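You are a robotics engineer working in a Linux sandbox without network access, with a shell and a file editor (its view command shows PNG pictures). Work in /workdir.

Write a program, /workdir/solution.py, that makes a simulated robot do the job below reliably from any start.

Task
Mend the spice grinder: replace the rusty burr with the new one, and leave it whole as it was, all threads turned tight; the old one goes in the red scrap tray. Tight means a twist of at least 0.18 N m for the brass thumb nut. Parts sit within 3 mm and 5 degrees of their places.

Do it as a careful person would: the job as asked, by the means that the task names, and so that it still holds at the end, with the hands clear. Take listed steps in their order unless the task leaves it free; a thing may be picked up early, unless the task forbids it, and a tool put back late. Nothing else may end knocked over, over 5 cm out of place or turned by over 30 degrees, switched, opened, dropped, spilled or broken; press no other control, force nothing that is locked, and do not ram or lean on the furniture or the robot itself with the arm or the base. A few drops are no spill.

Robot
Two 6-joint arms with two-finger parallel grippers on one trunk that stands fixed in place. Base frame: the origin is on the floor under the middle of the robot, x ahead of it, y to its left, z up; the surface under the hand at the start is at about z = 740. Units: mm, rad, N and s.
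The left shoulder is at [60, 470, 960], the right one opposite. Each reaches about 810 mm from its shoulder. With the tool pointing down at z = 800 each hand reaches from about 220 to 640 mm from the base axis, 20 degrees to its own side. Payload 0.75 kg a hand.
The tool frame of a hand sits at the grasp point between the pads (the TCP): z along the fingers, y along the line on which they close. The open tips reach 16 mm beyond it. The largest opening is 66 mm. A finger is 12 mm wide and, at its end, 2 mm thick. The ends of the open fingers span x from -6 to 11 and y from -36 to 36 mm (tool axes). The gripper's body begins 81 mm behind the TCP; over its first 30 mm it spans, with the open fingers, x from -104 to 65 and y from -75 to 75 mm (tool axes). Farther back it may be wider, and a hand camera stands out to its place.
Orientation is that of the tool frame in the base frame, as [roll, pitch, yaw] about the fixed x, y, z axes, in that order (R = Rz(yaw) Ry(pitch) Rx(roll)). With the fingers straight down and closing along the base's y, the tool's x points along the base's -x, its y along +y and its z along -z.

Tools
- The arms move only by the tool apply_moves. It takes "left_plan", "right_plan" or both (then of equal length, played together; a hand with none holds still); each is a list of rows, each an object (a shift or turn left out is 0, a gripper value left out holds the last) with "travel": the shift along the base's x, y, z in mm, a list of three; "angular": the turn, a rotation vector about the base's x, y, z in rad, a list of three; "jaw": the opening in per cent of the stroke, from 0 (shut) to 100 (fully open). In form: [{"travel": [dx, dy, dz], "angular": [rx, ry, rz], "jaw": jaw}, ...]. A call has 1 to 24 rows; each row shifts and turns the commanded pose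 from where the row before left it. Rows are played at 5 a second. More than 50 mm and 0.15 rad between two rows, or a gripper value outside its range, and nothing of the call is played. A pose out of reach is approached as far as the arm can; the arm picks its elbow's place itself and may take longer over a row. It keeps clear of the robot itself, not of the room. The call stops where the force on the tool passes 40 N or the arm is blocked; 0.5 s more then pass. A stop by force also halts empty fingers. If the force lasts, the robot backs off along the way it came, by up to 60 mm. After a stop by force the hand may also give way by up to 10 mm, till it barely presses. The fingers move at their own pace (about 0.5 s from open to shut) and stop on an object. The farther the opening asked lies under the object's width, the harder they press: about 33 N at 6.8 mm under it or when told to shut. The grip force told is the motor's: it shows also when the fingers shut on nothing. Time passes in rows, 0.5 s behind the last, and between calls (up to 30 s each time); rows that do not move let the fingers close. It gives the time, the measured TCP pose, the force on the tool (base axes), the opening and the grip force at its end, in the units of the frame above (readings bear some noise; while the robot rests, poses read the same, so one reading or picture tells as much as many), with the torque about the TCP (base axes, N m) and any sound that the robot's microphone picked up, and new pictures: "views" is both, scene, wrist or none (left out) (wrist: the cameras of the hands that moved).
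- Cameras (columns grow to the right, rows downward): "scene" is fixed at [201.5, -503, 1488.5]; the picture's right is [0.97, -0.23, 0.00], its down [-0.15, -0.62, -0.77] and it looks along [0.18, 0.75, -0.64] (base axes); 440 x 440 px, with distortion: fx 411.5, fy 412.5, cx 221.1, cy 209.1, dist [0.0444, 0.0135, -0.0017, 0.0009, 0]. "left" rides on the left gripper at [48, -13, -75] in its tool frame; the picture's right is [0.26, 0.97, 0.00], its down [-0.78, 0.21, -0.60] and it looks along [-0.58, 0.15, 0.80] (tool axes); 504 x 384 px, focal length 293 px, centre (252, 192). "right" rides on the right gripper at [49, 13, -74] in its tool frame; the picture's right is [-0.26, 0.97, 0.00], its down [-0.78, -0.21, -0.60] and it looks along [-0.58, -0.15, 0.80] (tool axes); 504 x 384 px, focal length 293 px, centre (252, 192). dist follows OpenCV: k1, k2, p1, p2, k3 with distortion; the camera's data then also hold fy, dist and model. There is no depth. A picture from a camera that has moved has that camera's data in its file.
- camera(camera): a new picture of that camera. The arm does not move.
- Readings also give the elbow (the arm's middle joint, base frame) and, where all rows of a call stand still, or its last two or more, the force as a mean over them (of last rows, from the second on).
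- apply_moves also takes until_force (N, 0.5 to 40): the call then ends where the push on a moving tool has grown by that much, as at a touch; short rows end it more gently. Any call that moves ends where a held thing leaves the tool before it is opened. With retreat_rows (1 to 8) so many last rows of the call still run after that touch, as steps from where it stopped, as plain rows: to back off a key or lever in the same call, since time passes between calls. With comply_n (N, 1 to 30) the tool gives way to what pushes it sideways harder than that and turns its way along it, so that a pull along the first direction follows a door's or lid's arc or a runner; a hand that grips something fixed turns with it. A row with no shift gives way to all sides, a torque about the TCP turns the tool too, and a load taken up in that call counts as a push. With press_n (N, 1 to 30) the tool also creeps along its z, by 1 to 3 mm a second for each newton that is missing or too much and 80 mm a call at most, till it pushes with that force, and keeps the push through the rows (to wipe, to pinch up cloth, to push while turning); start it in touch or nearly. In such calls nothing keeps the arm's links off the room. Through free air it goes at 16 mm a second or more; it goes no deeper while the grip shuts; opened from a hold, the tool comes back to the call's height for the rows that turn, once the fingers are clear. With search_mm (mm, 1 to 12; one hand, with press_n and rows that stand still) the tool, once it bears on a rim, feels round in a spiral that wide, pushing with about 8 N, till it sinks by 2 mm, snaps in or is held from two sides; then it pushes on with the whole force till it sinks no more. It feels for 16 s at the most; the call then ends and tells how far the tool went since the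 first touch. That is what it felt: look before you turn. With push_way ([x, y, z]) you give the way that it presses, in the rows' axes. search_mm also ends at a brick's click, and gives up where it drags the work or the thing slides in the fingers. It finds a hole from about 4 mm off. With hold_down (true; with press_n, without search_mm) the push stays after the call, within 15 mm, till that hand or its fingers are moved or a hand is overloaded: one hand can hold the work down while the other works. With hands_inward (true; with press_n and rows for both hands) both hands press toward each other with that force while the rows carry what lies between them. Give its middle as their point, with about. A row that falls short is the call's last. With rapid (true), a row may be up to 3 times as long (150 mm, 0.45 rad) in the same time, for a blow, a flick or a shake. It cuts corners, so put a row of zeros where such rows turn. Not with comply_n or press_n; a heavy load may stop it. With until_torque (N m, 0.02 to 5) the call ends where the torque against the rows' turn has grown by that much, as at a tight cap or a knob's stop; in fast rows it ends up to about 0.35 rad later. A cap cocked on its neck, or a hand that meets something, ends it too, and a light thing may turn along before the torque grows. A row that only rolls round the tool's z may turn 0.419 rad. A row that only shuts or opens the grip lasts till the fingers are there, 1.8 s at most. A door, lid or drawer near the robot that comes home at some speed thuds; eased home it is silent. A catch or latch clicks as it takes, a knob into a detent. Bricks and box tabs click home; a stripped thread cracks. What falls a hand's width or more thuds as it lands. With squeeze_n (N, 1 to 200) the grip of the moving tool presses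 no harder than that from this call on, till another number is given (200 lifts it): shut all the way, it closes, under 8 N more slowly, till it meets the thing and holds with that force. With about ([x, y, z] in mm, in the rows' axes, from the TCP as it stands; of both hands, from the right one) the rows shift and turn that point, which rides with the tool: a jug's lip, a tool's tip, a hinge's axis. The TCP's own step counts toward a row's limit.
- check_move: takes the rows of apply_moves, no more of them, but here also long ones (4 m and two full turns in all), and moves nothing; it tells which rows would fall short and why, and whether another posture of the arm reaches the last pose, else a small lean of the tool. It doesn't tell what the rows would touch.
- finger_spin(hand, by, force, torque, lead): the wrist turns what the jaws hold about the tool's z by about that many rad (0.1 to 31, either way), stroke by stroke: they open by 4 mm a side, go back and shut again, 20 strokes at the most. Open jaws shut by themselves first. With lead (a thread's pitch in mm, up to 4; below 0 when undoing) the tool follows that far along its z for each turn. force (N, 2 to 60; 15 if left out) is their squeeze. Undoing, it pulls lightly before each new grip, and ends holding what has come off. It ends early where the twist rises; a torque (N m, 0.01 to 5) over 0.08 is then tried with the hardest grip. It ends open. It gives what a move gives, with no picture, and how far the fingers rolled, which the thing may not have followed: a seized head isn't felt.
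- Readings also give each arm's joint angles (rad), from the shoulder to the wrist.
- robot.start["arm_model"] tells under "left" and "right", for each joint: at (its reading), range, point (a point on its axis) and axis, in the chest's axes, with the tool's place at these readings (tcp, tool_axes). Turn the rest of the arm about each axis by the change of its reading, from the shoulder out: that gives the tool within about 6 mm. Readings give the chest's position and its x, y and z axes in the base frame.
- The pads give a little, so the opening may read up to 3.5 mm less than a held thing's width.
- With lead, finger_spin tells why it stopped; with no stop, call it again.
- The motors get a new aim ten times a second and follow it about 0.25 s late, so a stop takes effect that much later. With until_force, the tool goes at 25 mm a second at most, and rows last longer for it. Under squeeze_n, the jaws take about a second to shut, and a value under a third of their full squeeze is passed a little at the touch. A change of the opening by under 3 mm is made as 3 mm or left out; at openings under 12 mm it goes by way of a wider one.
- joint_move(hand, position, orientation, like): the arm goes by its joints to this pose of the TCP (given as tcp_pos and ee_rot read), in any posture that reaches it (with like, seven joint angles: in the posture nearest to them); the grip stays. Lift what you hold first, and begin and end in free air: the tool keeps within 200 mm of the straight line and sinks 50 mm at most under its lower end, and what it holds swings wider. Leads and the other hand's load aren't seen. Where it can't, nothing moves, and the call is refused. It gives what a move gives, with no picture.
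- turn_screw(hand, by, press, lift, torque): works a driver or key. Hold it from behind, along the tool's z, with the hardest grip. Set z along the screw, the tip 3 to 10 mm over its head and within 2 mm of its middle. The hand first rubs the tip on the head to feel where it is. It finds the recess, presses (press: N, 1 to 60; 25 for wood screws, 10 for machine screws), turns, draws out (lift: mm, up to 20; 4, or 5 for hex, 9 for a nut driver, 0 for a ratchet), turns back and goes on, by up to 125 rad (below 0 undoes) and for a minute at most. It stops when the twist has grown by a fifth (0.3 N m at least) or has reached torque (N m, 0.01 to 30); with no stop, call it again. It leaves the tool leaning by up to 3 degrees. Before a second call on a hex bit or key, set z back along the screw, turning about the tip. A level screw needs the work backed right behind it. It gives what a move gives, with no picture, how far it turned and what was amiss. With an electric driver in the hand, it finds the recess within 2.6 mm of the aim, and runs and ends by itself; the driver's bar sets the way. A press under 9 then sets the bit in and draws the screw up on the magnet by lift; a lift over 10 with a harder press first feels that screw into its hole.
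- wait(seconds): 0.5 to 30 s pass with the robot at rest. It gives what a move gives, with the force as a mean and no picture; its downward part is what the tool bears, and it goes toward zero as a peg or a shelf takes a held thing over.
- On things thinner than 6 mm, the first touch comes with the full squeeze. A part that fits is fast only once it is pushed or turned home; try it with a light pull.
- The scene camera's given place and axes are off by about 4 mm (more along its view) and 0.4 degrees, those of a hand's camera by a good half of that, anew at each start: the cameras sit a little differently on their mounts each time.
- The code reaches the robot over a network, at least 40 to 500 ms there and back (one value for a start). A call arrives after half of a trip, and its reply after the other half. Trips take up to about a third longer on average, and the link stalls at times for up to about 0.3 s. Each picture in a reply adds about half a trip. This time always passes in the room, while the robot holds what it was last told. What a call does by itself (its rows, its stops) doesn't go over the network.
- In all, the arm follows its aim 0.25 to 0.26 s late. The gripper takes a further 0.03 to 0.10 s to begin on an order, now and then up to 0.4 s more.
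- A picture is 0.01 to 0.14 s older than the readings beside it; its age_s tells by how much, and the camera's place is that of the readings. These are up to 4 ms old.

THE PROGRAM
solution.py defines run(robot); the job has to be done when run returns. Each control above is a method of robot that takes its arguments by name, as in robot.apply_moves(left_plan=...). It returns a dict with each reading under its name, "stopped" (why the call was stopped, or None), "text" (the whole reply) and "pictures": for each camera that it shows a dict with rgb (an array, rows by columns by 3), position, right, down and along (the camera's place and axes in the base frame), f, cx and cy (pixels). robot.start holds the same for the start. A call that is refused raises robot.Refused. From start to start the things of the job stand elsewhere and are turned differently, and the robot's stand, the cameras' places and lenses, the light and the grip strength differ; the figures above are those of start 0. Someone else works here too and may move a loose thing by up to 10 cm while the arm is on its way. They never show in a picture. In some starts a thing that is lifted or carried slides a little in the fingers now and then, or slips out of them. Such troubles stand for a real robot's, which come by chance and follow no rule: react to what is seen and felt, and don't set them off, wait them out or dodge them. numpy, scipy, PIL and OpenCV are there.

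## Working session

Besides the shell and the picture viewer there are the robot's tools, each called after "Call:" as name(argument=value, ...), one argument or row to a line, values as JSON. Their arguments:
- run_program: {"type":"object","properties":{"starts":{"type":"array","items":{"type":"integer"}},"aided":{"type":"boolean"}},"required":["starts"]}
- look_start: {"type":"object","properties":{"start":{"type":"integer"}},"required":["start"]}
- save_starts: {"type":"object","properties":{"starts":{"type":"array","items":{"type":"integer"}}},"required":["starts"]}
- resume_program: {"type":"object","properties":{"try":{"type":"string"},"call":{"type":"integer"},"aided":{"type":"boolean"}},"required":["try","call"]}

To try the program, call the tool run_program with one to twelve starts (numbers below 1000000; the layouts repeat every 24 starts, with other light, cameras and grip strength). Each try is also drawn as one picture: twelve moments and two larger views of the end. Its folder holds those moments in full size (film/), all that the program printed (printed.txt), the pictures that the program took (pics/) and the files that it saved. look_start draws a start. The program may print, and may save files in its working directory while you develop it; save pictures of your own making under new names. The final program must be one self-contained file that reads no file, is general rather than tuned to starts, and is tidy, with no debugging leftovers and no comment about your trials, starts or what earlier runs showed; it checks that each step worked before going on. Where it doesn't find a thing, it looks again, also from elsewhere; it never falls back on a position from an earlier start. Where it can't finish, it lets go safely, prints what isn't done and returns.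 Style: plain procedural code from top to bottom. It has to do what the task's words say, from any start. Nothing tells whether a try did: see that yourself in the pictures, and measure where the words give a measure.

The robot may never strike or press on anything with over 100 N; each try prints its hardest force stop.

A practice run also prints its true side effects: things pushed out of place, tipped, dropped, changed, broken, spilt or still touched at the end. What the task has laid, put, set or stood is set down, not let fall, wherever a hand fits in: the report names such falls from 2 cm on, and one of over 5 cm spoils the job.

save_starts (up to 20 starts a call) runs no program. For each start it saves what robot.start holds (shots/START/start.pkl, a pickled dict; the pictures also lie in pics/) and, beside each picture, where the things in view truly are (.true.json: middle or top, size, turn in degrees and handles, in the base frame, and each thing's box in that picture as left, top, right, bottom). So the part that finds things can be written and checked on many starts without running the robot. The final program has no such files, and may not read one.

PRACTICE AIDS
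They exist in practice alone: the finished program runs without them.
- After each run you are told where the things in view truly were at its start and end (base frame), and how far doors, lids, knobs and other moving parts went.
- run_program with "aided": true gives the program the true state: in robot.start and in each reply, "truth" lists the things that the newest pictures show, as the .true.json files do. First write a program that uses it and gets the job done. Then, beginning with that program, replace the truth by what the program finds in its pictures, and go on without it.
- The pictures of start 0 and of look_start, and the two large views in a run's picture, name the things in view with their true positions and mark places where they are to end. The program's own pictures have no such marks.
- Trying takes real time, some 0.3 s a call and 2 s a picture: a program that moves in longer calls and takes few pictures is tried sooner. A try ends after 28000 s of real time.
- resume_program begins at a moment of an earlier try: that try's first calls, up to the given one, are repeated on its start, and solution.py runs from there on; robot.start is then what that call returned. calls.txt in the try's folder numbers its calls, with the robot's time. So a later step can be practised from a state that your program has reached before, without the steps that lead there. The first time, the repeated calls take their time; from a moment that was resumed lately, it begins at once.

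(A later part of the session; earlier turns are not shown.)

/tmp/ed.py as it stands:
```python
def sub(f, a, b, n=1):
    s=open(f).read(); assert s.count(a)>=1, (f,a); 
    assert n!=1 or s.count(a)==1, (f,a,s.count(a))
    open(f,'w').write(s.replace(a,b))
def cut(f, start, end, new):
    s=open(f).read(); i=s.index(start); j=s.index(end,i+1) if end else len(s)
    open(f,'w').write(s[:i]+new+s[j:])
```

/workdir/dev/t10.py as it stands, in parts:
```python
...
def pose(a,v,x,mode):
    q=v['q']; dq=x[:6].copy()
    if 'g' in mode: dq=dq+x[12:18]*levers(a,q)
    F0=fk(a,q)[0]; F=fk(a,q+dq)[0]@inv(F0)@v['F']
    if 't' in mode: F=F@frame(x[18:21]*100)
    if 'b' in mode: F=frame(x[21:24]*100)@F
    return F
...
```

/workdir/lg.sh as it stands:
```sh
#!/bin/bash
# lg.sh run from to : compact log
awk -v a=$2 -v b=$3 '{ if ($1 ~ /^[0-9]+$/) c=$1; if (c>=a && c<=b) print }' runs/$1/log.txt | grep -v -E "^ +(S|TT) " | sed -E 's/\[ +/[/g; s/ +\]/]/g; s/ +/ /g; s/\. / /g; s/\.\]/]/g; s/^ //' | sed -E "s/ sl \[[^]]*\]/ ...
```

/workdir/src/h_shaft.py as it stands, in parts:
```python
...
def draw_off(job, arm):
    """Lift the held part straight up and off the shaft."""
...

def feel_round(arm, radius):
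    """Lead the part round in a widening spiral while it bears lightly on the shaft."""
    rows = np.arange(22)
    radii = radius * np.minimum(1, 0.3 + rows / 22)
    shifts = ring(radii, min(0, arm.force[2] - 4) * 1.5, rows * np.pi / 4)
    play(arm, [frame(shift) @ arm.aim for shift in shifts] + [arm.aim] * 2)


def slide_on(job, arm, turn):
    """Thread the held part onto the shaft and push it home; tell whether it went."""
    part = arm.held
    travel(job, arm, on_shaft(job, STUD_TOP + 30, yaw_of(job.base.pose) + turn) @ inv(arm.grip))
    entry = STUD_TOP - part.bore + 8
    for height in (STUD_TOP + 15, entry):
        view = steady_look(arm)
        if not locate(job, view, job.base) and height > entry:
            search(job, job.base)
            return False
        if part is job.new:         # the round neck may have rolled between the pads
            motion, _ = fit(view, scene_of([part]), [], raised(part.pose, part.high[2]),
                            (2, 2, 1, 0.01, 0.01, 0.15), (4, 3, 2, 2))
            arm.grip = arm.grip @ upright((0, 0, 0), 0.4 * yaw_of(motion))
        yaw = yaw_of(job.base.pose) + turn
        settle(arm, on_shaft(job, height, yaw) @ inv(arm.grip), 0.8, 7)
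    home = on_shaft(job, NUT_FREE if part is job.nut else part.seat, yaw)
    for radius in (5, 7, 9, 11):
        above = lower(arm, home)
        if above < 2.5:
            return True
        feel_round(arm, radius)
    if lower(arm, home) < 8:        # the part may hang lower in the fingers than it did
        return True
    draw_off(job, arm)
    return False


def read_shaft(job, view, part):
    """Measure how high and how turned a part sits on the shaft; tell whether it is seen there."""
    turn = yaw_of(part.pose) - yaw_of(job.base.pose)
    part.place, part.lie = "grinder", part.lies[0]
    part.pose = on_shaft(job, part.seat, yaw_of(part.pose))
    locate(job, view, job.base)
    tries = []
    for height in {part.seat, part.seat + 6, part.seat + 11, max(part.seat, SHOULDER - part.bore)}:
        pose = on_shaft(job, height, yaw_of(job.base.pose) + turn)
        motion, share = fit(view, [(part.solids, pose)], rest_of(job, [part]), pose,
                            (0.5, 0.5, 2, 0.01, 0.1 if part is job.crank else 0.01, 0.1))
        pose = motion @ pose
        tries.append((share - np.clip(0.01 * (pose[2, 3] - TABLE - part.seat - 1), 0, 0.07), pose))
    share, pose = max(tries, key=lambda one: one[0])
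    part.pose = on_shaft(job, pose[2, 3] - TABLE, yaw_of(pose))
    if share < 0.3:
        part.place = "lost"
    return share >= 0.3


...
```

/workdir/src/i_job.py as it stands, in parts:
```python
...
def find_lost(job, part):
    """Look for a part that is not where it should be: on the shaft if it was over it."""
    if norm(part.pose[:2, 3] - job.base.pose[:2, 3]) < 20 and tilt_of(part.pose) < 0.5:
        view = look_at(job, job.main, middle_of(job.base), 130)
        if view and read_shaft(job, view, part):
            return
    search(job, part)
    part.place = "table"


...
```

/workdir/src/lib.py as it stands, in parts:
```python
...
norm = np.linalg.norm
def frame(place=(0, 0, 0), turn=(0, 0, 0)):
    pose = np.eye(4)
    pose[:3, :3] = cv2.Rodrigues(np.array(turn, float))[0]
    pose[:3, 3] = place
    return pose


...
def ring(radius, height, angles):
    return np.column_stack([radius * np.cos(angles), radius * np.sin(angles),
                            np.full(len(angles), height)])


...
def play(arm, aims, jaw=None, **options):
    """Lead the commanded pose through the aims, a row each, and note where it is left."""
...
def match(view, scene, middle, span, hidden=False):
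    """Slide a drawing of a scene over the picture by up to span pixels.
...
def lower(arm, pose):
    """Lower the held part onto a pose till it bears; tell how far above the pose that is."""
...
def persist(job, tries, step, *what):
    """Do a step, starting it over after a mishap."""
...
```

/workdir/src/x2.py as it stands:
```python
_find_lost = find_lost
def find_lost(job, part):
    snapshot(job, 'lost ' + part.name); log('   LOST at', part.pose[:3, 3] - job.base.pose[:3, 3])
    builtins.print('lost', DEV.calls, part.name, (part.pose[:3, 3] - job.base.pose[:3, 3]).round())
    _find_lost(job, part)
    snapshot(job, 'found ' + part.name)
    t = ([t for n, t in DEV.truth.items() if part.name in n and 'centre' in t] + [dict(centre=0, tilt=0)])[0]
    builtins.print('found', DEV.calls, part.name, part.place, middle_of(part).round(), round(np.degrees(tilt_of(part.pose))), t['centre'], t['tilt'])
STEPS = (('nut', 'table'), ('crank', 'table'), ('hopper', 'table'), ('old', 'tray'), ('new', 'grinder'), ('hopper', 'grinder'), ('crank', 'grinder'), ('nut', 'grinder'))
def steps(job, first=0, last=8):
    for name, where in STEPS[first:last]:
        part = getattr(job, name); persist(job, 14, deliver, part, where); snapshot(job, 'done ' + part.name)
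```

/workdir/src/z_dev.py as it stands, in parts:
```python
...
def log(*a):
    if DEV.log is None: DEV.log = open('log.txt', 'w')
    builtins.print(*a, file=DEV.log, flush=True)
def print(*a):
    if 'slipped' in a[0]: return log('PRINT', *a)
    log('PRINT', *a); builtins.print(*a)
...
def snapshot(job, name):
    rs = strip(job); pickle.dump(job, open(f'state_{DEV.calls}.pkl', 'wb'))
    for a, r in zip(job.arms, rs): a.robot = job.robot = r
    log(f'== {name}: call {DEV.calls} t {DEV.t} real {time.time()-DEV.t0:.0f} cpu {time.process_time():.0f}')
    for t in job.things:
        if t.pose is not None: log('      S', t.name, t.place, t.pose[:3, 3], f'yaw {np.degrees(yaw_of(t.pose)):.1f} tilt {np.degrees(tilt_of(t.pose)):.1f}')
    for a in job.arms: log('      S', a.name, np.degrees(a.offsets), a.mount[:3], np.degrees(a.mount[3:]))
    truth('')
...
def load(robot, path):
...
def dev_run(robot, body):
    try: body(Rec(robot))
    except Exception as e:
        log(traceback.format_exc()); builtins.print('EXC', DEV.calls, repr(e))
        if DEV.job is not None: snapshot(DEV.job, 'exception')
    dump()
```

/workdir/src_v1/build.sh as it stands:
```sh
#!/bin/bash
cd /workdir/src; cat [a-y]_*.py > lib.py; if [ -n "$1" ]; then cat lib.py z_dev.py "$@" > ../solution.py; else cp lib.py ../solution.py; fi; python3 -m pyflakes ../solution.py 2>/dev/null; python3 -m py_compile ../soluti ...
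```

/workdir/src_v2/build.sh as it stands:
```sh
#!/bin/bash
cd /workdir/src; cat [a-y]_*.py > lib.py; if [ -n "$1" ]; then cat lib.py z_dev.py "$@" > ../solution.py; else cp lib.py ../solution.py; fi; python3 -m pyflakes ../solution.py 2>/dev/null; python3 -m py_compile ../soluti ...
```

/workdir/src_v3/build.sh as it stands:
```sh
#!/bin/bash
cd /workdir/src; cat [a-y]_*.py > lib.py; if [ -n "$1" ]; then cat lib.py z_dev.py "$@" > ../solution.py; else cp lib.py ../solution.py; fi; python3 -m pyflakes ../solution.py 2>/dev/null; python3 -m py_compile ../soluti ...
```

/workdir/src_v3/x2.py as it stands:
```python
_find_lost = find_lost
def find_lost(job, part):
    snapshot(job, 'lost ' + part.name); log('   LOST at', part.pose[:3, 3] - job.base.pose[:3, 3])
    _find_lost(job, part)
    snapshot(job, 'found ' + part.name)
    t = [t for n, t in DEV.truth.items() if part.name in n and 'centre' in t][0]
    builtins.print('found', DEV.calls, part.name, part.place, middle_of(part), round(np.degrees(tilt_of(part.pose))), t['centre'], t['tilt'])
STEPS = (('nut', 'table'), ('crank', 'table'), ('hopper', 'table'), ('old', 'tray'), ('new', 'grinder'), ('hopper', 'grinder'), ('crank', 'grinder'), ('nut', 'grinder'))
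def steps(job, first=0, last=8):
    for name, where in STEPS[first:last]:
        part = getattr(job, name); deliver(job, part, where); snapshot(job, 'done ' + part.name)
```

Call:
run_program(
  starts=[70,71,72,73,74,75,76,77,78,79,80,81],
  aided=true,
)

```text
start 70: the program ran to its end; ended at 971 s after 575 calls; force stops 0; side effects: none; picture: runs/031_start70/film.png
truly, at the start (base frame, mm): spice grinder base middle [431.0, 102.0, 838.0], turned -139.0 degrees; new burr middle [471.0, -51.0, 758.0], turned -178.0 degrees; copper hopper middle [431.0, 102.0, 876.0], turned -139.0 degrees; grinder crank middle [398.0, 73.0, 933.0], turned -139.0 degrees; brass thumb nut middle [431.0, 102.0, 934.0], turned -139.0 degrees; rusty burr middle [431.0, 102.0, 858.0], turned -139.0 degrees; scrap top [570.0, -170.0, 744.0], turned -90.0 degrees
truly, at the end (base frame, mm): spice grinder base middle [431.0, 102.0, 838.0], turned -139.0 degrees; new burr middle [431.0, 102.0, 858.0], turned -139.0 degrees; copper hopper middle [431.0, 103.0, 876.0], turned -139.0 degrees; grinder crank middle [398.0, 74.0, 933.0], turned -140.0 degrees; brass thumb nut middle [431.0, 102.0, 934.0], turned -142.0 degrees; rusty burr middle [568.0, -170.0, 762.0], turned -179.0 degrees; scrap top [570.0, -170.0, 744.0], turned -90.0 degrees
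the hopper does not sit right; trying again

start 71: the program ran to its end; ended at 841 s after 476 calls; force stops 0; side effects: none; picture: runs/031_start71/film.png
truly, at the start (base frame, mm): spice grinder base middle [486.0, 253.0, 838.0], turned -90.0 degrees; new burr middle [377.0, 128.0, 758.0], turned -81.0 degrees; copper hopper middle [486.0, 253.0, 876.0], turned -90.0 degrees; grinder crank middle [486.0, 209.0, 933.0], turned -90.0 degrees; brass thumb nut middle [486.0, 253.0, 934.0], turned -90.0 degrees; rusty burr middle [486.0, 253.0, 858.0], turned -90.0 degrees; red scrap tray middle [336.0, -3.0, 755.0], turned -130.0 degrees
truly, at the end (base frame, mm): spice grinder base middle [484.0, 251.0, 838.0], turned -91.0 degrees; new burr middle [484.0, 252.0, 858.0], turned -92.0 degrees; copper hopper middle [483.0, 252.0, 876.0], turned -90.0 degrees; grinder crank middle [483.0, 208.0, 933.0], turned -92.0 degrees; brass thumb nut middle [484.0, 251.0, 934.0], turned 165.0 degrees; rusty burr middle [334.0, -4.0, 762.0], turned -131.0 degrees; scrap top [336.0, -3.0, 744.0], turned -130.0 degrees

start 72: the program ran to its end; ended at 1014 s after 579 calls; force stops 0; side effects: none; picture: runs/031_start72/film.png
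truly, at the start (base frame, mm): spice grinder base middle [362.0, 90.0, 838.0], turned -132.0 degrees; new burr middle [557.0, 253.0, 758.0], turned 128.0 degrees; copper hopper middle [362.0, 90.0, 876.0], turned -132.0 degrees; grinder crank middle [333.0, 58.0, 933.0], turned -132.0 degrees; brass thumb nut middle [362.0, 90.0, 934.0], turned -132.0 degrees; rusty burr middle [362.0, 90.0, 858.0], turned -132.0 degrees; scrap top [544.0, 2.0, 744.0], turned 86.0 degrees; red scrap tray middle [544.0, 2.0, 755.0], turned 86.0 degrees
truly, at the end (base frame, mm): spice grinder base middle [362.0, 90.0, 838.0], turned -132.0 degrees; new burr middle [361.0, 90.0, 858.0], turned 138.0 degrees; copper hopper middle [361.0, 91.0, 876.0], turned -132.0 degrees; grinder crank middle [332.0, 58.0, 933.0], turned -134.0 degrees; brass thumb nut middle [362.0, 90.0, 934.0], turned 179.0 degrees; rusty burr middle [542.0, 2.0, 762.0], turned -94.0 degrees; scrap top [544.0, 2.0, 744.0], turned 86.0 degrees
lost 241 rusty burr [135.  92.  29.]
found 254 rusty burr table [480. 248. 758.] 0 [484.0, 249.0, 758.0] 0
lost 338 hopper [ 98. 394.  74.]
found 351 hopper table [482. 544. 776.] 0 [486.0, 544.0, 776.0] 0
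lost 413 crank [ 91. 260.  27.]
found 426 crank table [499. 374. 761.] 0 [503.0, 374.0, 761.0] 0

start 73: the program ran to its end; ended at 1006 s after 614 calls; force stops 0; side effects: none; picture: runs/031_start73/film.png
truly, at the start (base frame, mm): spice grinder base middle [425.0, 40.0, 838.0], turned -70.0 degrees; new burr middle [347.0, -268.0, 758.0], turned -156.0 degrees; copper hopper middle [425.0, 40.0, 876.0], turned -70.0 degrees; grinder crank middle [440.0, -1.0, 933.0], turned -70.0 degrees; brass thumb nut middle [425.0, 40.0, 934.0], turned -70.0 degrees; rusty burr middle [425.0, 40.0, 858.0], turned -70.0 degrees; scrap top [527.0, -164.0, 744.0], turned 147.0 degrees; red scrap tray middle [527.0, -164.0, 755.0], turned 147.0 degrees
truly, at the end (base frame, mm): spice grinder base middle [425.0, 40.0, 838.0], turned -70.0 degrees; new burr middle [426.0, 39.0, 858.0], turned -160.0 degrees; copper hopper middle [426.0, 40.0, 876.0], turned -70.0 degrees; grinder crank middle [440.0, -1.0, 933.0], turned -70.0 degrees; brass thumb nut middle [425.0, 40.0, 934.0], turned -85.0 degrees; rusty burr middle [527.0, -164.0, 762.0], turned -93.0 degrees; scrap top [527.0, -164.0, 744.0], turned 147.0 degrees
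lost 256 rusty burr [   8. -171.   62.]
found 269 rusty burr table [ 379. -114.  758.] 0 [380.0, -114.0, 758.0] 0
lost 288 rusty burr [  32. -183.   66.]
found 301 rusty burr table [ 406. -129.  758.] 0 [408.0, -129.0, 758.0] 0
the fingers did not get round the new burr; trying again
lost 333 new burr [ -77. -308.    0.]
found 346 new burr table [ 305. -355.  758.] 0 [307.0, -355.0, 758.0] 0
lost 363 new burr [-136. -122.   27.]
found 376 new burr table [ 289. -119.  758.] 0 [291.0, -120.0, 758.0] 0

start 74: the program ran to its end; ended at 977 s after 535 calls; force stops 0; side effects: none; picture: runs/031_start74/film.png
truly, at the start (base frame, mm): spice grinder base middle [481.0, 159.0, 838.0], turned -58.0 degrees; new burr middle [299.0, 89.0, 758.0], turned 134.0 degrees; copper hopper middle [481.0, 159.0, 876.0], turned -58.0 degrees; grinder crank middle [504.0, 122.0, 933.0], turned -58.0 degrees; brass thumb nut middle [481.0, 159.0, 934.0], turned -58.0 degrees; rusty burr middle [481.0, 159.0, 858.0], turned -58.0 degrees; scrap top [470.0, -170.0, 744.0], turned -90.0 degrees; red scrap tray middle [470.0, -170.0, 755.0], turned -90.0 degrees
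truly, at the end (base frame, mm): spice grinder base middle [481.0, 159.0, 838.0], turned -58.0 degrees; new burr middle [480.0, 159.0, 858.0], turned 122.0 degrees; copper hopper middle [480.0, 159.0, 876.0], turned -58.0 degrees; grinder crank middle [503.0, 122.0, 933.0], turned -60.0 degrees; brass thumb nut middle [481.0, 159.0, 934.0], turned -105.0 degrees; rusty burr middle [470.0, -172.0, 762.0], turned 119.0 degrees; scrap top [470.0, -170.0, 744.0], turned -90.0 degrees
lost 349 crank [ -2. 375.  25.]
found 362 crank table [511. 541. 761.] 0 [519.0, 539.0, 761.0] 0

start 75: the program ran to its end; ended at 961 s after 538 calls; force stops 0; side effects: none; picture: runs/031_start75/film.png
truly, at the start (base frame, mm): spice grinder base middle [445.0, 245.0, 838.0], turned -122.0 degrees; new burr middle [630.0, 54.0, 758.0], turned -82.0 degrees; copper hopper middle [445.0, 245.0, 876.0], turned -122.0 degrees; grinder crank middle [422.0, 208.0, 933.0], turned -122.0 degrees; brass thumb nut middle [445.0, 245.0, 934.0], turned -122.0 degrees; rusty burr middle [445.0, 245.0, 858.0], turned -122.0 degrees; scrap top [570.0, -70.0, 744.0], turned -90.0 degrees; red scrap tray middle [570.0, -70.0, 755.0], turned -90.0 degrees
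truly, at the end (base frame, mm): spice grinder base middle [445.0, 246.0, 838.0], turned -122.0 degrees; new burr middle [445.0, 246.0, 858.0], turned -33.0 degrees; copper hopper middle [444.0, 246.0, 876.0], turned -122.0 degrees; grinder crank middle [421.0, 206.0, 930.0], turned -122.0 degrees; brass thumb nut middle [424.0, 239.0, 865.0], turned -70.0 degrees
the fingers did not get round the rusty burr; trying again
lost 229 rusty burr [ -48. -266.   -0.]
found 242 rusty burr table [332. -13. 758.] 0 [331.0, -12.0, 758.0] 0
the thumb nut does not sit right; trying again
lost 452 thumb nut [ -0.   1. 185.]
Giving up: the thumb nut was not found.
Not done: bringing the thumb nut to the grinder.

start 76: the program ran to its end; ended at 1070 s after 541 calls; force stops 0; side effects: none; picture: runs/031_start76/film.png
truly, at the start (base frame, mm): spice grinder base middle [427.0, 95.0, 838.0], turned -102.0 degrees; new burr middle [276.0, -334.0, 758.0], turned -3.0 degrees; copper hopper middle [427.0, 95.0, 876.0], turned -102.0 degrees; grinder crank middle [418.0, 52.0, 933.0], turned -102.0 degrees; brass thumb nut middle [427.0, 95.0, 934.0], turned -102.0 degrees; rusty burr middle [427.0, 95.0, 858.0], turned -102.0 degrees; scrap top [424.0, -100.0, 744.0], turned 23.0 degrees; red scrap tray middle [424.0, -100.0, 755.0], turned 23.0 degrees
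truly, at the end (base frame, mm): spice grinder base middle [427.0, 95.0, 838.0], turned -102.0 degrees; new burr middle [428.0, 95.0, 858.0], turned 77.0 degrees; copper hopper middle [428.0, 95.0, 876.0], turned -103.0 degrees; grinder crank middle [418.0, 52.0, 933.0], turned -102.0 degrees; brass thumb nut middle [427.0, 95.0, 934.0], turned -108.0 degrees; rusty burr middle [426.0, -101.0, 762.0], turned -157.0 degrees; scrap top [424.0, -100.0, 744.0], turned 23.0 degrees
lost 287 new burr [-160.   -8.   27.]
found 300 new burr table [263.  83. 758.] 0 [269.0, 85.0, 758.0] 0

start 77: the program ran to its end; ended at 964 s after 540 calls; force stops 0; side effects: none; picture: runs/031_start77/film.png
truly, at the start (base frame, mm): spice grinder base middle [490.0, 255.0, 838.0], turned -93.0 degrees; new burr middle [509.0, 63.0, 758.0], turned 52.0 degrees; copper hopper middle [490.0, 255.0, 876.0], turned -93.0 degrees; grinder crank middle [488.0, 211.0, 933.0], turned -93.0 degrees; brass thumb nut middle [490.0, 255.0, 934.0], turned -93.0 degrees; rusty burr middle [490.0, 255.0, 858.0], turned -93.0 degrees; scrap top [520.0, -120.0, 744.0], turned -90.0 degrees
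truly, at the end (base frame, mm): spice grinder base middle [487.0, 252.0, 838.0], turned -96.0 degrees; new burr middle [487.0, 252.0, 858.0], turned 85.0 degrees; copper hopper middle [486.0, 252.0, 876.0], turned -95.0 degrees; grinder crank middle [482.0, 209.0, 933.0], turned -97.0 degrees; brass thumb nut middle [487.0, 252.0, 934.0], turned -141.0 degrees; rusty burr middle [518.0, -124.0, 762.0], turned 59.0 degrees; scrap top [520.0, -120.0, 744.0], turned -90.0 degrees
lost 237 rusty burr [ -61. -348.   58.]
found 250 rusty burr table [374. -77. 758.] 0 [370.0, -74.0, 758.0] 0

start 78: the program ran to its end; ended at 936 s after 576 calls; force stops 0; side effects: none; picture: runs/031_start78/film.png
truly, at the start (base frame, mm): spice grinder base middle [535.0, 216.0, 838.0], turned -47.0 degrees; new burr middle [448.0, -89.0, 758.0], turned 92.0 degrees; copper hopper middle [535.0, 216.0, 876.0], turned -47.0 degrees; grinder crank middle [565.0, 184.0, 933.0], turned -47.0 degrees; brass thumb nut middle [535.0, 216.0, 934.0], turned -47.0 degrees; rusty burr middle [535.0, 216.0, 858.0], turned -47.0 degrees; scrap top [670.0, -170.0, 744.0], turned -90.0 degrees
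truly, at the end (base frame, mm): spice grinder base middle [535.0, 216.0, 838.0], turned -47.0 degrees; new burr middle [536.0, 216.0, 858.0], turned 133.0 degrees; copper hopper middle [536.0, 216.0, 876.0], turned -47.0 degrees; grinder crank middle [565.0, 184.0, 933.0], turned -47.0 degrees; brass thumb nut middle [535.0, 216.0, 934.0], turned -18.0 degrees; rusty burr middle [673.0, -178.0, 762.0], turned -94.0 degrees; scrap top [670.0, -170.0, 744.0], turned -90.0 degrees

start 79: the program ran to its end; ended at 975 s after 483 calls; force stops 0; side effects: none; picture: runs/031_start79/film.png
truly, at the start (base frame, mm): spice grinder base middle [417.0, 158.0, 838.0], turned -62.0 degrees; new burr middle [307.0, 6.0, 758.0], turned 9.0 degrees; copper hopper middle [417.0, 158.0, 876.0], turned -62.0 degrees; grinder crank middle [438.0, 119.0, 933.0], turned -62.0 degrees; brass thumb nut middle [417.0, 158.0, 934.0], turned -62.0 degrees; rusty burr middle [417.0, 158.0, 858.0], turned -62.0 degrees; scrap top [384.0, -110.0, 744.0], turned -153.0 degrees; red scrap tray middle [384.0, -110.0, 755.0], turned -153.0 degrees; leaflet middle [692.0, 191.0, 873.0], turned -95.0 degrees
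truly, at the end (base frame, mm): spice grinder base middle [417.0, 158.0, 838.0], turned -62.0 degrees; new burr middle [417.0, 158.0, 858.0], turned 28.0 degrees; copper hopper middle [417.0, 157.0, 876.0], turned -63.0 degrees; grinder crank middle [436.0, 119.0, 933.0], turned -64.0 degrees; brass thumb nut middle [417.0, 158.0, 934.0], turned -65.0 degrees; rusty burr middle [381.0, -110.0, 762.0], turned 177.0 degrees; scrap top [384.0, -110.0, 744.0], turned -153.0 degrees

start 80: the program ran to its end; ended at 897 s after 474 calls; force stops 0; side effects: none; picture: runs/031_start80/film.png
truly, at the start (base frame, mm): spice grinder base middle [426.0, 174.0, 838.0], turned -73.0 degrees; new burr middle [586.0, 182.0, 758.0], turned -133.0 degrees; copper hopper middle [426.0, 174.0, 876.0], turned -73.0 degrees; grinder crank middle [439.0, 132.0, 933.0], turned -73.0 degrees; brass thumb nut middle [426.0, 174.0, 934.0], turned -73.0 degrees; rusty burr middle [426.0, 174.0, 858.0], turned -73.0 degrees; scrap top [420.0, -12.0, 744.0], turned 175.0 degrees; red scrap tray middle [420.0, -12.0, 755.0], turned 175.0 degrees
truly, at the end (base frame, mm): spice grinder base middle [426.0, 174.0, 838.0], turned -73.0 degrees; new burr middle [426.0, 174.0, 858.0], turned -70.0 degrees; copper hopper middle [425.0, 174.0, 876.0], turned -73.0 degrees; grinder crank middle [438.0, 132.0, 933.0], turned -74.0 degrees; brass thumb nut middle [426.0, 174.0, 934.0], turned -93.0 degrees; rusty burr middle [421.0, -12.0, 762.0], turned -96.0 degrees; scrap top [420.0, -12.0, 744.0], turned 175.0 degrees

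start 81: the program ran to its end; ended at 867 s after 546 calls; force stops 0; side effects: none; picture: runs/031_start81/film.png
truly, at the start (base frame, mm): spice grinder base middle [531.0, 301.0, 838.0], turned -85.0 degrees; new burr middle [474.0, 177.0, 758.0], turned 21.0 degrees; copper hopper middle [531.0, 301.0, 876.0], turned -85.0 degrees; grinder crank middle [535.0, 257.0, 933.0], turned -85.0 degrees; brass thumb nut middle [531.0, 301.0, 934.0], turned -85.0 degrees; rusty burr middle [531.0, 301.0, 858.0], turned -85.0 degrees; scrap top [439.0, -28.0, 744.0], turned -156.0 degrees
truly, at the end (base frame, mm): spice grinder base middle [531.0, 301.0, 838.0], turned -85.0 degrees; new burr middle [531.0, 300.0, 858.0], turned 95.0 degrees; copper hopper middle [530.0, 301.0, 876.0], turned -85.0 degrees; grinder crank middle [535.0, 257.0, 933.0], turned -85.0 degrees; brass thumb nut middle [531.0, 301.0, 934.0], turned -109.0 degrees; rusty burr middle [439.0, -28.0, 762.0], turned -125.0 degrees; scrap top [439.0, -28.0, 744.0], turned -156.0 degrees
lost 181 hopper [ -3.   0. 115.]
found 184 hopper grinder [530. 301. 877.] 0 [531.0, 301.0, 876.0] 0
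```

```bash
cd /workdir; ./lg.sh 031_start75 420 456 230
```

```text
421 767.2 l nudge/settle [474.8 416.4 760.7] q5 -0.36 w 52.5 F [-0.7 0.6 0.7] M [3 -3 3] 
422 768.6 l set_jaw/close_on [474.5 416 760.6] q5 -0.37 w 27.0 F [-0.5 0.5 1.7] M [4 -6 3] 
423 769.9 l take/deliver [470.1 416.9 782.6] q5 -0.37 w 27.0 F [-1.1 -0.7 -1.5] M [1 -5 2] 
424 773.5 l travel/slide_on [446.9 247.5 992.8] q5 -0.07 w 27.0 F [-0.8 -0.8 -0.7] M [0 2 -5] rel [-1.5 -1.7 232.3] [1 0 150]
425 774.4 l steady_look/slide_on [447.1 247.4 992.1] q5 -0.07 w 27.0 F [0.6 0.3 0.4] M [-1 4 -3] rel [-1.5 -1.5 231.6] [1 0 150.1]
T brass thumb nut [-1.2 0.1 -0.7] tool [1.1 -0.5 0.7] yaw -82.2 tilt 1 vs 0.8
fit 426 ['grinder'] share 0.45 moved [-0 -0.4 -0.6] [0 0 -1.1]
427 776.5 l settle/slide_on [446.5 244.2 969.8] q5 -0.07 w 27.0 F [-0.5 0 0.4] M [1 -3 3] rel [1.1 0 210.5] [-0 -0 150.6]
428 777.9 l nudge/settle [446.3 244.1 968.8] q5 -0.08 w 27.0 F [-0.1 -1.3 -0.5] M [-1 1 3] rel [1.3 -0.2 209.5] [-0.2 -0 150]
429 779.2 l nudge/settle [445.7 244.3 968.4] q5 -0.08 w 27.0 F [1.9 -1.3 -0.4] M [5 1 -2] rel [1.4 -0.8 209.2] [-0.3 0 149.8]
430 780.6 l nudge/settle [447 245.4 968.4] q5 -0.09 w 27.0 F [0.7 -1.2 -0.6] M [0 3 3] rel [-0.2 -0.3 209.1] [-0.2 -0.1 149.8]
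431 781.9 l nudge/settle [446.9 245.9 968.5] q5 -0.09 w 27.0 F [-0.7 -0.2 -1.4] M [-1 4 -1] rel [-0.6 -0.7 209.3] [-0.3 -0.1 149.8]
432 783.3 l nudge/settle [446.8 245.9 968.8] q5 -0.09 w 27.0 F [-0.4 0.8 -1.9] M [-2 -2 5] rel [-0.6 -0.8 209.5] [-0.3 -0.1 149.8]
433 784.7 l nudge/settle [447.1 245.8 969.3] q5 -0.09 w 27.0 F [0.6 -0.3 -1.3] M [-4 -1 -2] rel [-0.6 -0.4 210.1] [-0.2 -0.1 149.8]
434 785.6 l steady_look/slide_on [447.9 245 969.6] q5 -0.09 w 27.0 F [0.9 -0.5 -1.2] M [-1 -1 3] rel [-0.3 0.8 210.3] [0.1 -0.1 149.9]
T brass thumb nut [-1 0.2 -0.2] tool [0.9 -0.4 0.2] yaw -82.0 tilt 0 vs 0.2
fit 435 ['grinder'] share 0.41 moved [-0.2 -0 -0.6] [0 0.1 -0.2]
436 787.5 l settle/slide_on [448.2 245.3 967.1] q5 -0.09 w 27.0 F [2.5 -0.9 0.8] M [0 2 -3] rel [-1 1.2 207.9] [0.6 0.1 150.1]
437 788.8 l nudge/settle [446.2 245 963.9] q5 -0.08 w 27.0 F [1.5 -1.4 -0.4] M [-3 2 -9] rel [0.3 -0.5 204.7] [0.2 0.2 150]
STOP 438 stopped in row 5 (left hand): the force on the tool changed by as much as was asked; the commanded pose now lies on the row's line, as far along as the tool got
438 790.7 l lower/slide_on [443.7 246.8 956.7] q5 -0.08 w 27.0 F [-1.9 1.4 -1.5] M [3 -1 -3] rel [0.3 -3.7 197.4] [-0.3 0.2 150]
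STOP 439 stopped in row 4 (left hand): the force on the tool changed by as much as was asked; the commanded pose now lies on the row's line, as far along as the tool got
439 792.2 l lower/slide_on [442.6 246.2 956.8] q5 -0.08 w 27.0 F [-1.9 -0.2 -0.7] M [-5 -4 -3] rel [1.4 -4.4 197.5] [-0.5 -0 150.1]
440 797.7 l feel_round/slide_on [440.6 247.1 956.7] q5 -0.08 w 27.0 F [-2.1 0.9 0.5] M [-3 -9 1] rel [1.8 -6.7 197.4] [-0.9 -0.3 150.2]
STOP 441 stopped in row 3 (left hand): the force on the tool changed by as much as was asked; the commanded pose now lies on the row's line, as far along as the tool got
441 799.2 l lower/slide_on [440.9 246.9 956.7] q5 -0.08 w 27.0 F [-1.4 1.4 -1] M [-2 -3 1] rel [1.8 -6.3 197.4] [-0.9 -0.3 150.2]
442 804.7 l feel_round/slide_on [438.8 247.4 956.7] q5 -0.07 w 27.0 F [-2.4 1.4 -1.6] M [0 -1 5] rel [2.5 -8.3 197.4] [-1.1 -0.2 150.5]
STOP 443 stopped in row 3 (left hand): the force on the tool changed by as much as was asked; the commanded pose now lies on the row's line, as far along as the tool got
443 806.1 l lower/slide_on [440.1 246.9 956.6] q5 -0.08 w 27.0 F [0.5 -0.7 1.6] M [-2 -7 1] rel [2.2 -6.9 197.3] [-0.8 -0.2 150.2]
444 811.7 l feel_round/slide_on [435.6 247.9 956.5] q5 -0.08 w 27.0 F [-3.1 0.9 0.1] M [1 -4 4] rel [3.9 -11.4 197.2] [-1.1 -0.1 150]
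STOP 445 stopped in row 4 (left hand): the force on the tool changed by as much as was asked; the commanded pose now lies on the row's line, as far along as the tool got
445 813.2 l lower/slide_on [441.1 245.2 956.5] q5 -0.08 w 27.0 F [2.8 -3 3] M [2 5 5] rel [3.1 -5.1 197.2] [-0.4 -0.1 150]
446 818.8 l feel_round/slide_on [432.3 244.4 954.7] q5 -0.08 w 27.0 F [-6.2 1.5 -0.9] M [4 5 4] rel [8.6 -12.2 195.4] [-1.2 -0.4 149.6]
STOP 447 stopped in row 3 (left hand): the force on the tool changed by as much as was asked; the commanded pose now lies on the row's line, as far along as the tool got
447 820.2 l lower/slide_on [432.4 243.7 951.3] q5 -0.08 w 27.0 F [-0.1 -0.5 -1.3] M [0 1 0] rel [9.3 -12 192] [-1.7 -0.6 149.4]
448 821.6 l set_jaw/let_go [432.9 244 951.4] q5 -0.08 w 46.2 F [0.2 -0.2 -0.2] M [0 2 -2] 
449 823.1 l check_seat/mount [431.4 244.3 994.3] q5 -0.08 w 46.2 F [-0.8 0.8 -1.5] M [1 0 -4] 
450 824.1 l steady_look/check_seat [431.6 244.3 995.4] q5 -0.08 w 46.2 F [0.4 0.4 -0.1] M [2 -3 -6] 
fit 451 ['grinder'] share 0.47 moved [0.9 -0.7 0.2] [-0.2 -0.1 -0.1]
fit 451 ['thumb nut'] share 0.00 moved [-0 0 0] [0 0 -0]
fit 451 ['thumb nut'] share 0.16 moved [0.3 -0.2 3.1] [0.1 0.2 -0.8]
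fit 451 ['thumb nut'] share 0.26 moved [-0.7 0.7 -5] [0.1 0.1 -0.7]
452 826.3 l check_seat/mount [431.8 244.2 996.1] q5 -0.08 w 46.2 F [-0.6 0.4 -0.9] M [-1 -8 -2] 
PRINT the thumb nut does not sit right; trying again
== lost thumb nut: call 452 t 826.3 real 755 cpu 59
LOST at [-0.3 0.7 185.2]
453 828.5 l travel/look_at [407.9 269.3 989.2] q5 -0.04 w 46.2 F [1.7 0.4 1.4] M [1 5 0] 
454 829.4 l steady_look/look_at [408 269.4 989] q5 -0.04 w 46.2 F [1.7 -0.6 1.3] M [2 4 -3] 
fit 455 ['grinder'] share 0.52 moved [0.1 0.6 0.3] [-0.2 0 0.5]
fit 455 ['thumb nut'] share 0.17 moved [0.3 0.3 -1.9] [0.1 -0.1 3.8]
fit 455 ['thumb nut'] share 0.22 moved [-0.6 -0.5 -3.4] [-0 -0.3 4.7]
fit 455 ['thumb nut'] share 0.23 moved [0.4 0.2 -0.1] [0.1 0.2 5.2]
456 832.2 l travel/look_at [405.9 269.5 1015.8] q5 -0.03 w 46.2 F [-1.3 1.6 -1.3] M [-5 0 -5] 
```

```bash
cd /workdir; grep -l "search_mm" -r dev src_v1 src_v2 src_v3 src 2>/dev/null | head; cat > ins.py <<'E'
import sys,glob,re,numpy as np
for run in sys.argv[1:]:
  for d in sorted(glob.glob(f'/workdir/runs/{run}_*'),key=lambda s:int(s.split('start')[-1])):
    seq=[];cur=None;T=None;prev=None
    for l in open(d+'/log.txt'):
        m=re.match(r'\s+T (.*?) \[(.*?)\] tool',l)
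        if m: T=(m[1],m[2])
        m=re.match(r'\s*(\d+)\s+\S+ l (\S+) .*rel \[(.*?)\]',l)
        if not re.match(r'\s*\d+\s',l): continue
        if m and m[2].endswith('/slide_on') and m[2].split('/')[0] in('lower','feel_round'):
            if cur is None: cur=[T,prev,[]]; seq.append(cur)
            cur[2].append((m[2][0],np.array(m[3].split(),float)))
        else: cur=None
        if m: prev=np.array(m[3].split(),float)
    for T,prev,s in seq:
        nf=sum(k=='f' for k,_ in s)
        if nf or (T and 'nut' in T[0]): print(d[-11:],T[0][-5:],'err',' '.join(T[1].split()),'from',prev,'first',s[0][1],'feel',nf,'end',s[-1][1])
E
python3 ins.py 026 027 031
```

```text
src_v1/h_shaft.py
src_v1/lib.py
src_v2/h_shaft.py
src_v2/lib.py
026_start36  burr err -0.3 0.1 -3.1 from [  0.6   0.3 204.7] first [1.000e-01 6.000e-01 1.032e+02] feel 3 end [ -0.5   0.4 101.7]
026_start36 b nut err 0.5 -0.7 -0.6 from [ -0.4   0.3 203.8] first [ -0.7  -0.5 190.9] feel 0 end [ -0.7  -0.5 190.9]
026_start37 crank err 2.2 -0.8 -11.8 from [-5.000e-01  1.000e-01  2.035e+02] first [ -0.    0.3 184.2] feel 4 end [ -1.    0.6 174.9]
026_start37 b nut err -0.5 0.9 1.8 from [ -0.6  -1.6 205.7] first [  0.6  -0.4 188. ] feel 0 end [  0.6  -0.4 188. ]
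026_start39 crank err -4.3 -1.2 -10.2 from [ 2.000e-01 -3.000e-01  2.027e+02] first [1.000e-01 2.000e-01 1.834e+02] feel 4 end [ -0.4   0.3 174.3]
026_start39 b nut err -0.8 0.9 -0.5 from [  0.3  -0.5 204.6] first [1.000e-01 1.000e-01 1.908e+02] feel 0 end [1.000e-01 1.000e-01 1.908e+02]
026_start41 b nut err -0.3 0.2 0.7 from [-2.000e-01 -1.000e-01  2.028e+02] first [  1.2   0.4 193. ] feel 0 end [ 5.000e-01 -1.000e-01  1.889e+02]
026_start42  burr err -0.8 0.5 0.1 from [ -0.6  -0.  204.5] first [  0.6   0.6 180.9] feel 1 end [-0.3 -0.  99.3]
026_start42 b nut err 1. 0. -2.1 from [  0.3   0.3 202.7] first [  0.3  -1.8 191.9] feel 0 end [  0.3  -1.8 191.9]
026_start43 b nut err -1.1 0.6 0.8 from [ -2.1  -1.2 198.7] first [ -0.8   1.  189.2] feel 0 end [ -0.8   1.  189.2]
026_start44 opper err 1.7 -0.7 -0.6 from [ -0.4   0.3 146.4] first [  0.7   1.2 126. ] feel 1 end [  0.8  -0.5 100.6]
026_start44 b nut err 2. -1.1 0.5 from [ 5.00e-01 -2.00e-01  2.04e+02] first [ 1.000e-01 -3.500e+00  1.938e+02] feel 0 end [ -0.4  -2.6 189.6]
026_start45 opper err -1.3 0.2 -2.7 from [  0.6   0.2 145.9] first [  1.2  -0.3 102.5] feel 2 end [  1.3  -0.4 102.2]
026_start45 b nut err -0.2 -0.3 -1.7 from [ 3.000e-01 -1.000e-01  2.032e+02] first [ -0.2   0.3 191.3] feel 0 end [ -0.2   0.3 191.3]
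026_start46 b nut err 0.4 -0.7 -0.6 from [1.000e-01 3.000e-01 2.038e+02] first [  0.2  -0.7 190.3] feel 0 end [  0.2  -0.7 190.3]
026_start47 b nut err -1. -0.8 -0.2 from [  0.5  -0.4 203.4] first [ -0.4  -0.8 194.9] feel 0 end [ -0.5  -0.5 190.8]
026_start48 b nut err -1.8 0.7 0. from [ 5.000e-01 -2.000e-01  2.035e+02] first [ -0.6   1.6 190.5] feel 0 end [ -0.6   1.6 190.5]
027_start41 b nut err 0.2 -0.5 0.6 from [ -0.5  -0.3 203.5] first [ 5.00e-01 -1.00e-01  1.89e+02] feel 0 end [ 5.00e-01 -1.00e-01  1.89e+02]
027_start45 opper err -1.4 -0.6 -2.8 from [  0.    0.9 146.5] first [  0.5   0.6 103.3] feel 3 end [  0.8   0.4 102.4]
027_start45 b nut err 0.9 -1.4 -2.3 from [2.000e-01 1.000e-01 2.057e+02] first [  0.2  -0.5 191.9] feel 0 end [  0.2  -0.5 191.9]
027_start49 b nut err 0.7 -0.7 -1.2 from [-6.000e-01  1.000e-01  2.047e+02] first [ -0.6  -1.2 194.4] feel 1 end [ -0.3  -0.  190.1]
027_start52 b nut err 0.6 0.5 1.1 from [  0.    0.  203.7] first [  0.3   0.  190.2] feel 0 end [  0.8   0.2 189.2]
027_start53 b nut err -1. -0.8 0.1 from [ -0.3   1.  203. ] first [ -0.8   0.5 189.5] feel 0 end [ -0.8   0.5 189.5]
027_start54 crank err 0.2 -2.3 -0.2 from [  0.3   0.7 204.4] first [  0.9  -0.6 179.6] feel 1 end [ -0.3  -0.9 171.3]
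027_start54 b nut err 1. -1. -1.2 from [  0.  -1. 204.] first [ -0.2  -0.5 190.5] feel 0 end [ -0.2  -0.5 190.5]
027_start55 b nut err -0.1 0.8 0.5 from [ -0.6   0.3 203.8] first [ -1.3   0.2 193.4] feel 1 end [ -2.4  -0.6 189.4]
027_start56 b nut err 0.8 0. 0.9 from [-5.000e-01 -2.000e-01  2.044e+02] first [ -0.4   0.2 189.1] feel 0 end [ -0.4   0.2 189.1]
027_start57 b nut err -1. 0.1 -0.4 from [ 2.000e-01 -1.000e-01  2.034e+02] first [ -0.3   0.2 189.6] feel 0 end [ -0.3   0.2 189.6]
031_start70 opper err -0.1 0.8 -0.5 from [ -0.8   0.7 147.9] first [  0.7   2.  125.4] feel 1 end [  0.6  -0.8 101.3]
031_start70 opper err -0.3 1.8 -2.8 from [  0.2  -0.5 147.9] first [  0.3   3.3 103.9] feel 2 end [  0.6   1.4 102.3]
031_start70 b nut err -0.2 0.2 -0.6 from [-1.000e-01  2.000e-01  2.036e+02] first [ -0.8   0.4 191. ] feel 0 end [ -0.8   0.4 191. ]
031_start71 b nut err -0.6 1.2 -0.4 from [  1.1  -0.9 203.7] first [1.000e-01 1.000e-01 1.904e+02] feel 0 end [1.000e-01 1.000e-01 1.904e+02]
031_start72  burr err -0.8 0.3 -0.2 from [  0.3   0.4 202.9] first [  0.5  -1.4 182. ] feel 1 end [-0.3 -0.3 99.7]
031_start72 opper err -0.2 -0.3 -3.3 from [  0.2   0.8 146.9] first [ -0.2   1.2 103. ] feel 2 end [  0.2  -0.9 102.4]
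031_start72 b nut err 0.5 -1.8 -0.7 from [ 6.00e-01 -2.00e-01  2.04e+02] first [  0.4  -0.4 196.6] feel 0 end [ -0.5  -1.1 190.3]
031_start73 b nut err 3.4 -2.9 0. from [-4.000e-01 -2.000e-01  2.043e+02] first [ -0.   -0.  195.7] feel 2 end [ -1.9  -0.8 190.5]
031_start74 b nut err 1.1 -1.2 -0.1 from [1.000e-01 1.000e-01 2.049e+02] first [  2.1   0.7 195.6] feel 1 end [ -0.7  -0.2 189.6]
031_start75 b nut err -1. 0.2 -0.2 from [  0.3  -0.5 204.7] first [  0.3  -3.7 197.4] feel 4 end [  9.3 -12.  192. ]
031_start76 b nut err 2. -1.5 1. from [  0.    0.3 204.7] first [  0.2   0.2 195.7] feel 2 end [ -0.6  -1.1 188.8]
031_start77 opper err -0.1 -0.4 -6.5 from [-4.000e-01  1.000e-01  1.453e+02] first [  0.    0.3 106.9] feel 4 end [ -0.6  -0.6 104.7]
031_start77 b nut err -0. -1.2 1.3 from [  0.    2.2 203.4] first [ -0.2  -1.2 193.5] feel 0 end [ -0.7   0.2 189.2]
031_start78 b nut err 2.4 -0.6 -0.5 from [-1.000e-01  1.000e-01  2.043e+02] first [4.000e-01 1.000e-01 1.965e+02] feel 1 end [ -0.7  -0.5 190.1]
031_start79 b nut err 1.8 -1.1 0.3 from [ -0.4  -1.6 202.5] first [ -3.9  -1.1 194.7] feel 0 end [ -3.   -0.8 190.2]
031_start80 b nut err -0.1 0.2 0.6 from [-4.000e-01  1.000e-01  2.027e+02] first [ -0.4   0.2 188.6] feel 0 end [ -0.4   0.2 188.6]
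031_start81  burr err 0.2 -1.2 0.9 from [ 1.000e-01 -1.000e-01  2.031e+02] first [ -0.   -0.9 181.3] feel 4 end [ -1.3   0.5 109.3]
031_start81  burr err 1.5 -0.3 -0.8 from [5.000e-01 2.000e-01 2.035e+02] first [ -0.6  -1.8 182.8] feel 1 end [ -0.3  -1.  100.3]
031_start81 opper err 0.5 -0.6 -7.8 from [ -0.4  -0.7 145.5] first [  0.3  -1.1 131.6] feel 4 end [  0.4  -2.6 106.1]
031_start81 b nut err 1. -1.9 -0.2 from [ -1.4  -0.6 203.9] first [ -1.4  -1.  195.4] feel 0 end [ -0.6  -0.6 190.1]
```

```bash
cd /workdir/src; python3 - <<'E'
import sys; sys.path.insert(0,'/tmp')
from ed import *
cut('h_shaft.py','def feel_round','def slide_on','''def off_shaft(job, part):
    """The level shift that would bring a part onto the shaft's axis."""
    return np.r_[job.base.pose[:2, 3] - part.pose[:2, 3], 0]


def feel_round(job, arm, radius):
    """Lead the part round the shaft's axis in a widening spiral while it bears lightly."""
    rows, middle = np.arange(22), frame(off_shaft(job, arm.held)) @ arm.aim
    radii = radius * np.minimum(1, 0.3 + rows / 22)
    shifts = ring(radii, min(0, arm.force[2] - 4) * 1.5, rows * np.pi / 4)
    play(arm, [frame(shift) @ middle for shift in shifts] + [middle] * 2)


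''')
cut('h_shaft.py','    for radius in (5, 7, 9, 11):','def read_shaft','''    sagged = 3.5 if part is job.nut else 8      # the part may hang lower in the fingers than it did
    for radius, leeway in ((0, 2.5), (5, 2.5), (7, 2.5), (9, 2.5), (11, sagged)):
        if radius:
            feel_round(job, arm, radius)
        if lower(arm, home) < leeway:
            if norm(off_shaft(job, part)) < 6:
                return True
            break
    draw_off(job, arm)
    return False


''')
sub('i_job.py','norm(part.pose[:2, 3] - job.base.pose[:2, 3]) < 20','norm(off_shaft(job, part)) < 20')
E
ls ../runs/031_start75/state_*; grep "^==" ../runs/031_start75/log.txt; grep -n "search_mm" -B8 -A8 ../src_v2/h_shaft.py | head -60
```

```text
../runs/031_start75/state_160.pkl
../runs/031_start75/state_182.pkl
../runs/031_start75/state_199.pkl
../runs/031_start75/state_229.pkl
../runs/031_start75/state_242.pkl
../runs/031_start75/state_268.pkl
../runs/031_start75/state_331.pkl
../runs/031_start75/state_370.pkl
../runs/031_start75/state_407.pkl
../runs/031_start75/state_452.pkl
../runs/031_start75/state_538.pkl
../runs/031_start75/state_73.pkl
== bearings: call 73 t 174.2 real 197 cpu 30
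== done thumb nut: call 160 t 327.7 real 356 cpu 36
== done crank: call 182 t 367.2 real 385 cpu 38
== done hopper: call 199 t 400.3 real 413 cpu 39
== lost rusty burr: call 229 t 463.6 real 460 cpu 42
== found rusty burr: call 242 t 490.4 real 479 cpu 45
== done rusty burr: call 268 t 530.0 real 512 cpu 47
== done new burr: call 331 t 637.2 real 591 cpu 51
== done hopper: call 370 t 694.2 real 637 cpu 54
== done crank: call 407 t 746.2 real 676 cpu 56
== lost thumb nut: call 452 t 826.3 real 755 cpu 59
== before end: call 538 t 960.1 real 837 cpu 65
== end: call 538 t 960.1 real 837 cpu 65
40-        settle(arm, on_shaft(job, arm, height, yaw), 0.8, 7)
41-    home = STUD_TOP - 5 if part is job.nut else part.seat
42-    for _ in range(4):
43-        if lower(arm, upright(carry(job.base.pose, (0, 0, home)), yaw)) < 2:
44-            return True
45-        sense_grip(job, arm, steady_look(arm))
46-        if height_of(part) > home + 2:
47-            down = arm.read[:3, :3] @ tool(arm)[:3, :3].T @ (0, 0, -1)
48:            play(arm, [arm.aim] * 2, press_n=10, search_mm=3, push_way=down.tolist())
49-        if height_of(part) < home + 2:
50-            return True
51-    draw_off(job, arm)
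52-    return False
53-
54-
55-def read_shaft(job, view, part):
56-    """Measure how high and how turned a part sits on the shaft; tell whether it is seen there."""
```

```bash
cd /workdir/src; cat > x6.py <<'E'
def run(robot):
    def body(robot):
        job = load(robot, '/workdir/runs/031_start75/state_407.pkl')
        persist(job, 14, deliver, job.nut, 'grinder'); snapshot(job, 'done')
    dev_run(robot, body)
E
./build.sh x2.py x6.py
```

```text
(no output)
```

Call:
resume_program(
  try="031_start75",
  call=407,
  aided=true,
)

```text
start 75: the program ran to its end; ended at 941 s after 123 calls; force stops 0; side effects: none; picture: runs/032_start75/film.png
truly, at the start (base frame, mm): spice grinder base middle [445.0, 245.0, 838.0], turned -122.0 degrees; new burr middle [630.0, 54.0, 758.0], turned -82.0 degrees; copper hopper middle [445.0, 245.0, 876.0], turned -122.0 degrees; grinder crank middle [422.0, 208.0, 933.0], turned -122.0 degrees; brass thumb nut middle [445.0, 245.0, 934.0], turned -122.0 degrees; rusty burr middle [445.0, 245.0, 858.0], turned -122.0 degrees; scrap top [570.0, -70.0, 744.0], turned -90.0 degrees; red scrap tray middle [570.0, -70.0, 755.0], turned -90.0 degrees
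truly, at the end (base frame, mm): spice grinder base middle [445.0, 246.0, 838.0], turned -122.0 degrees; new burr middle [445.0, 246.0, 858.0], turned -32.0 degrees; copper hopper middle [444.0, 246.0, 876.0], turned -122.0 degrees; grinder crank middle [422.0, 209.0, 933.0], turned -123.0 degrees; brass thumb nut middle [445.0, 246.0, 934.0], turned -91.0 degrees; rusty burr middle [575.0, -71.0, 762.0], turned -123.0 degrees; scrap top [570.0, -70.0, 744.0], turned -90.0 degrees; red scrap tray middle [570.0, -70.0, 755.0], turned -90.0 degrees; leaflet middle [842.0, 392.0, 873.0], turned -101.0 degrees
```

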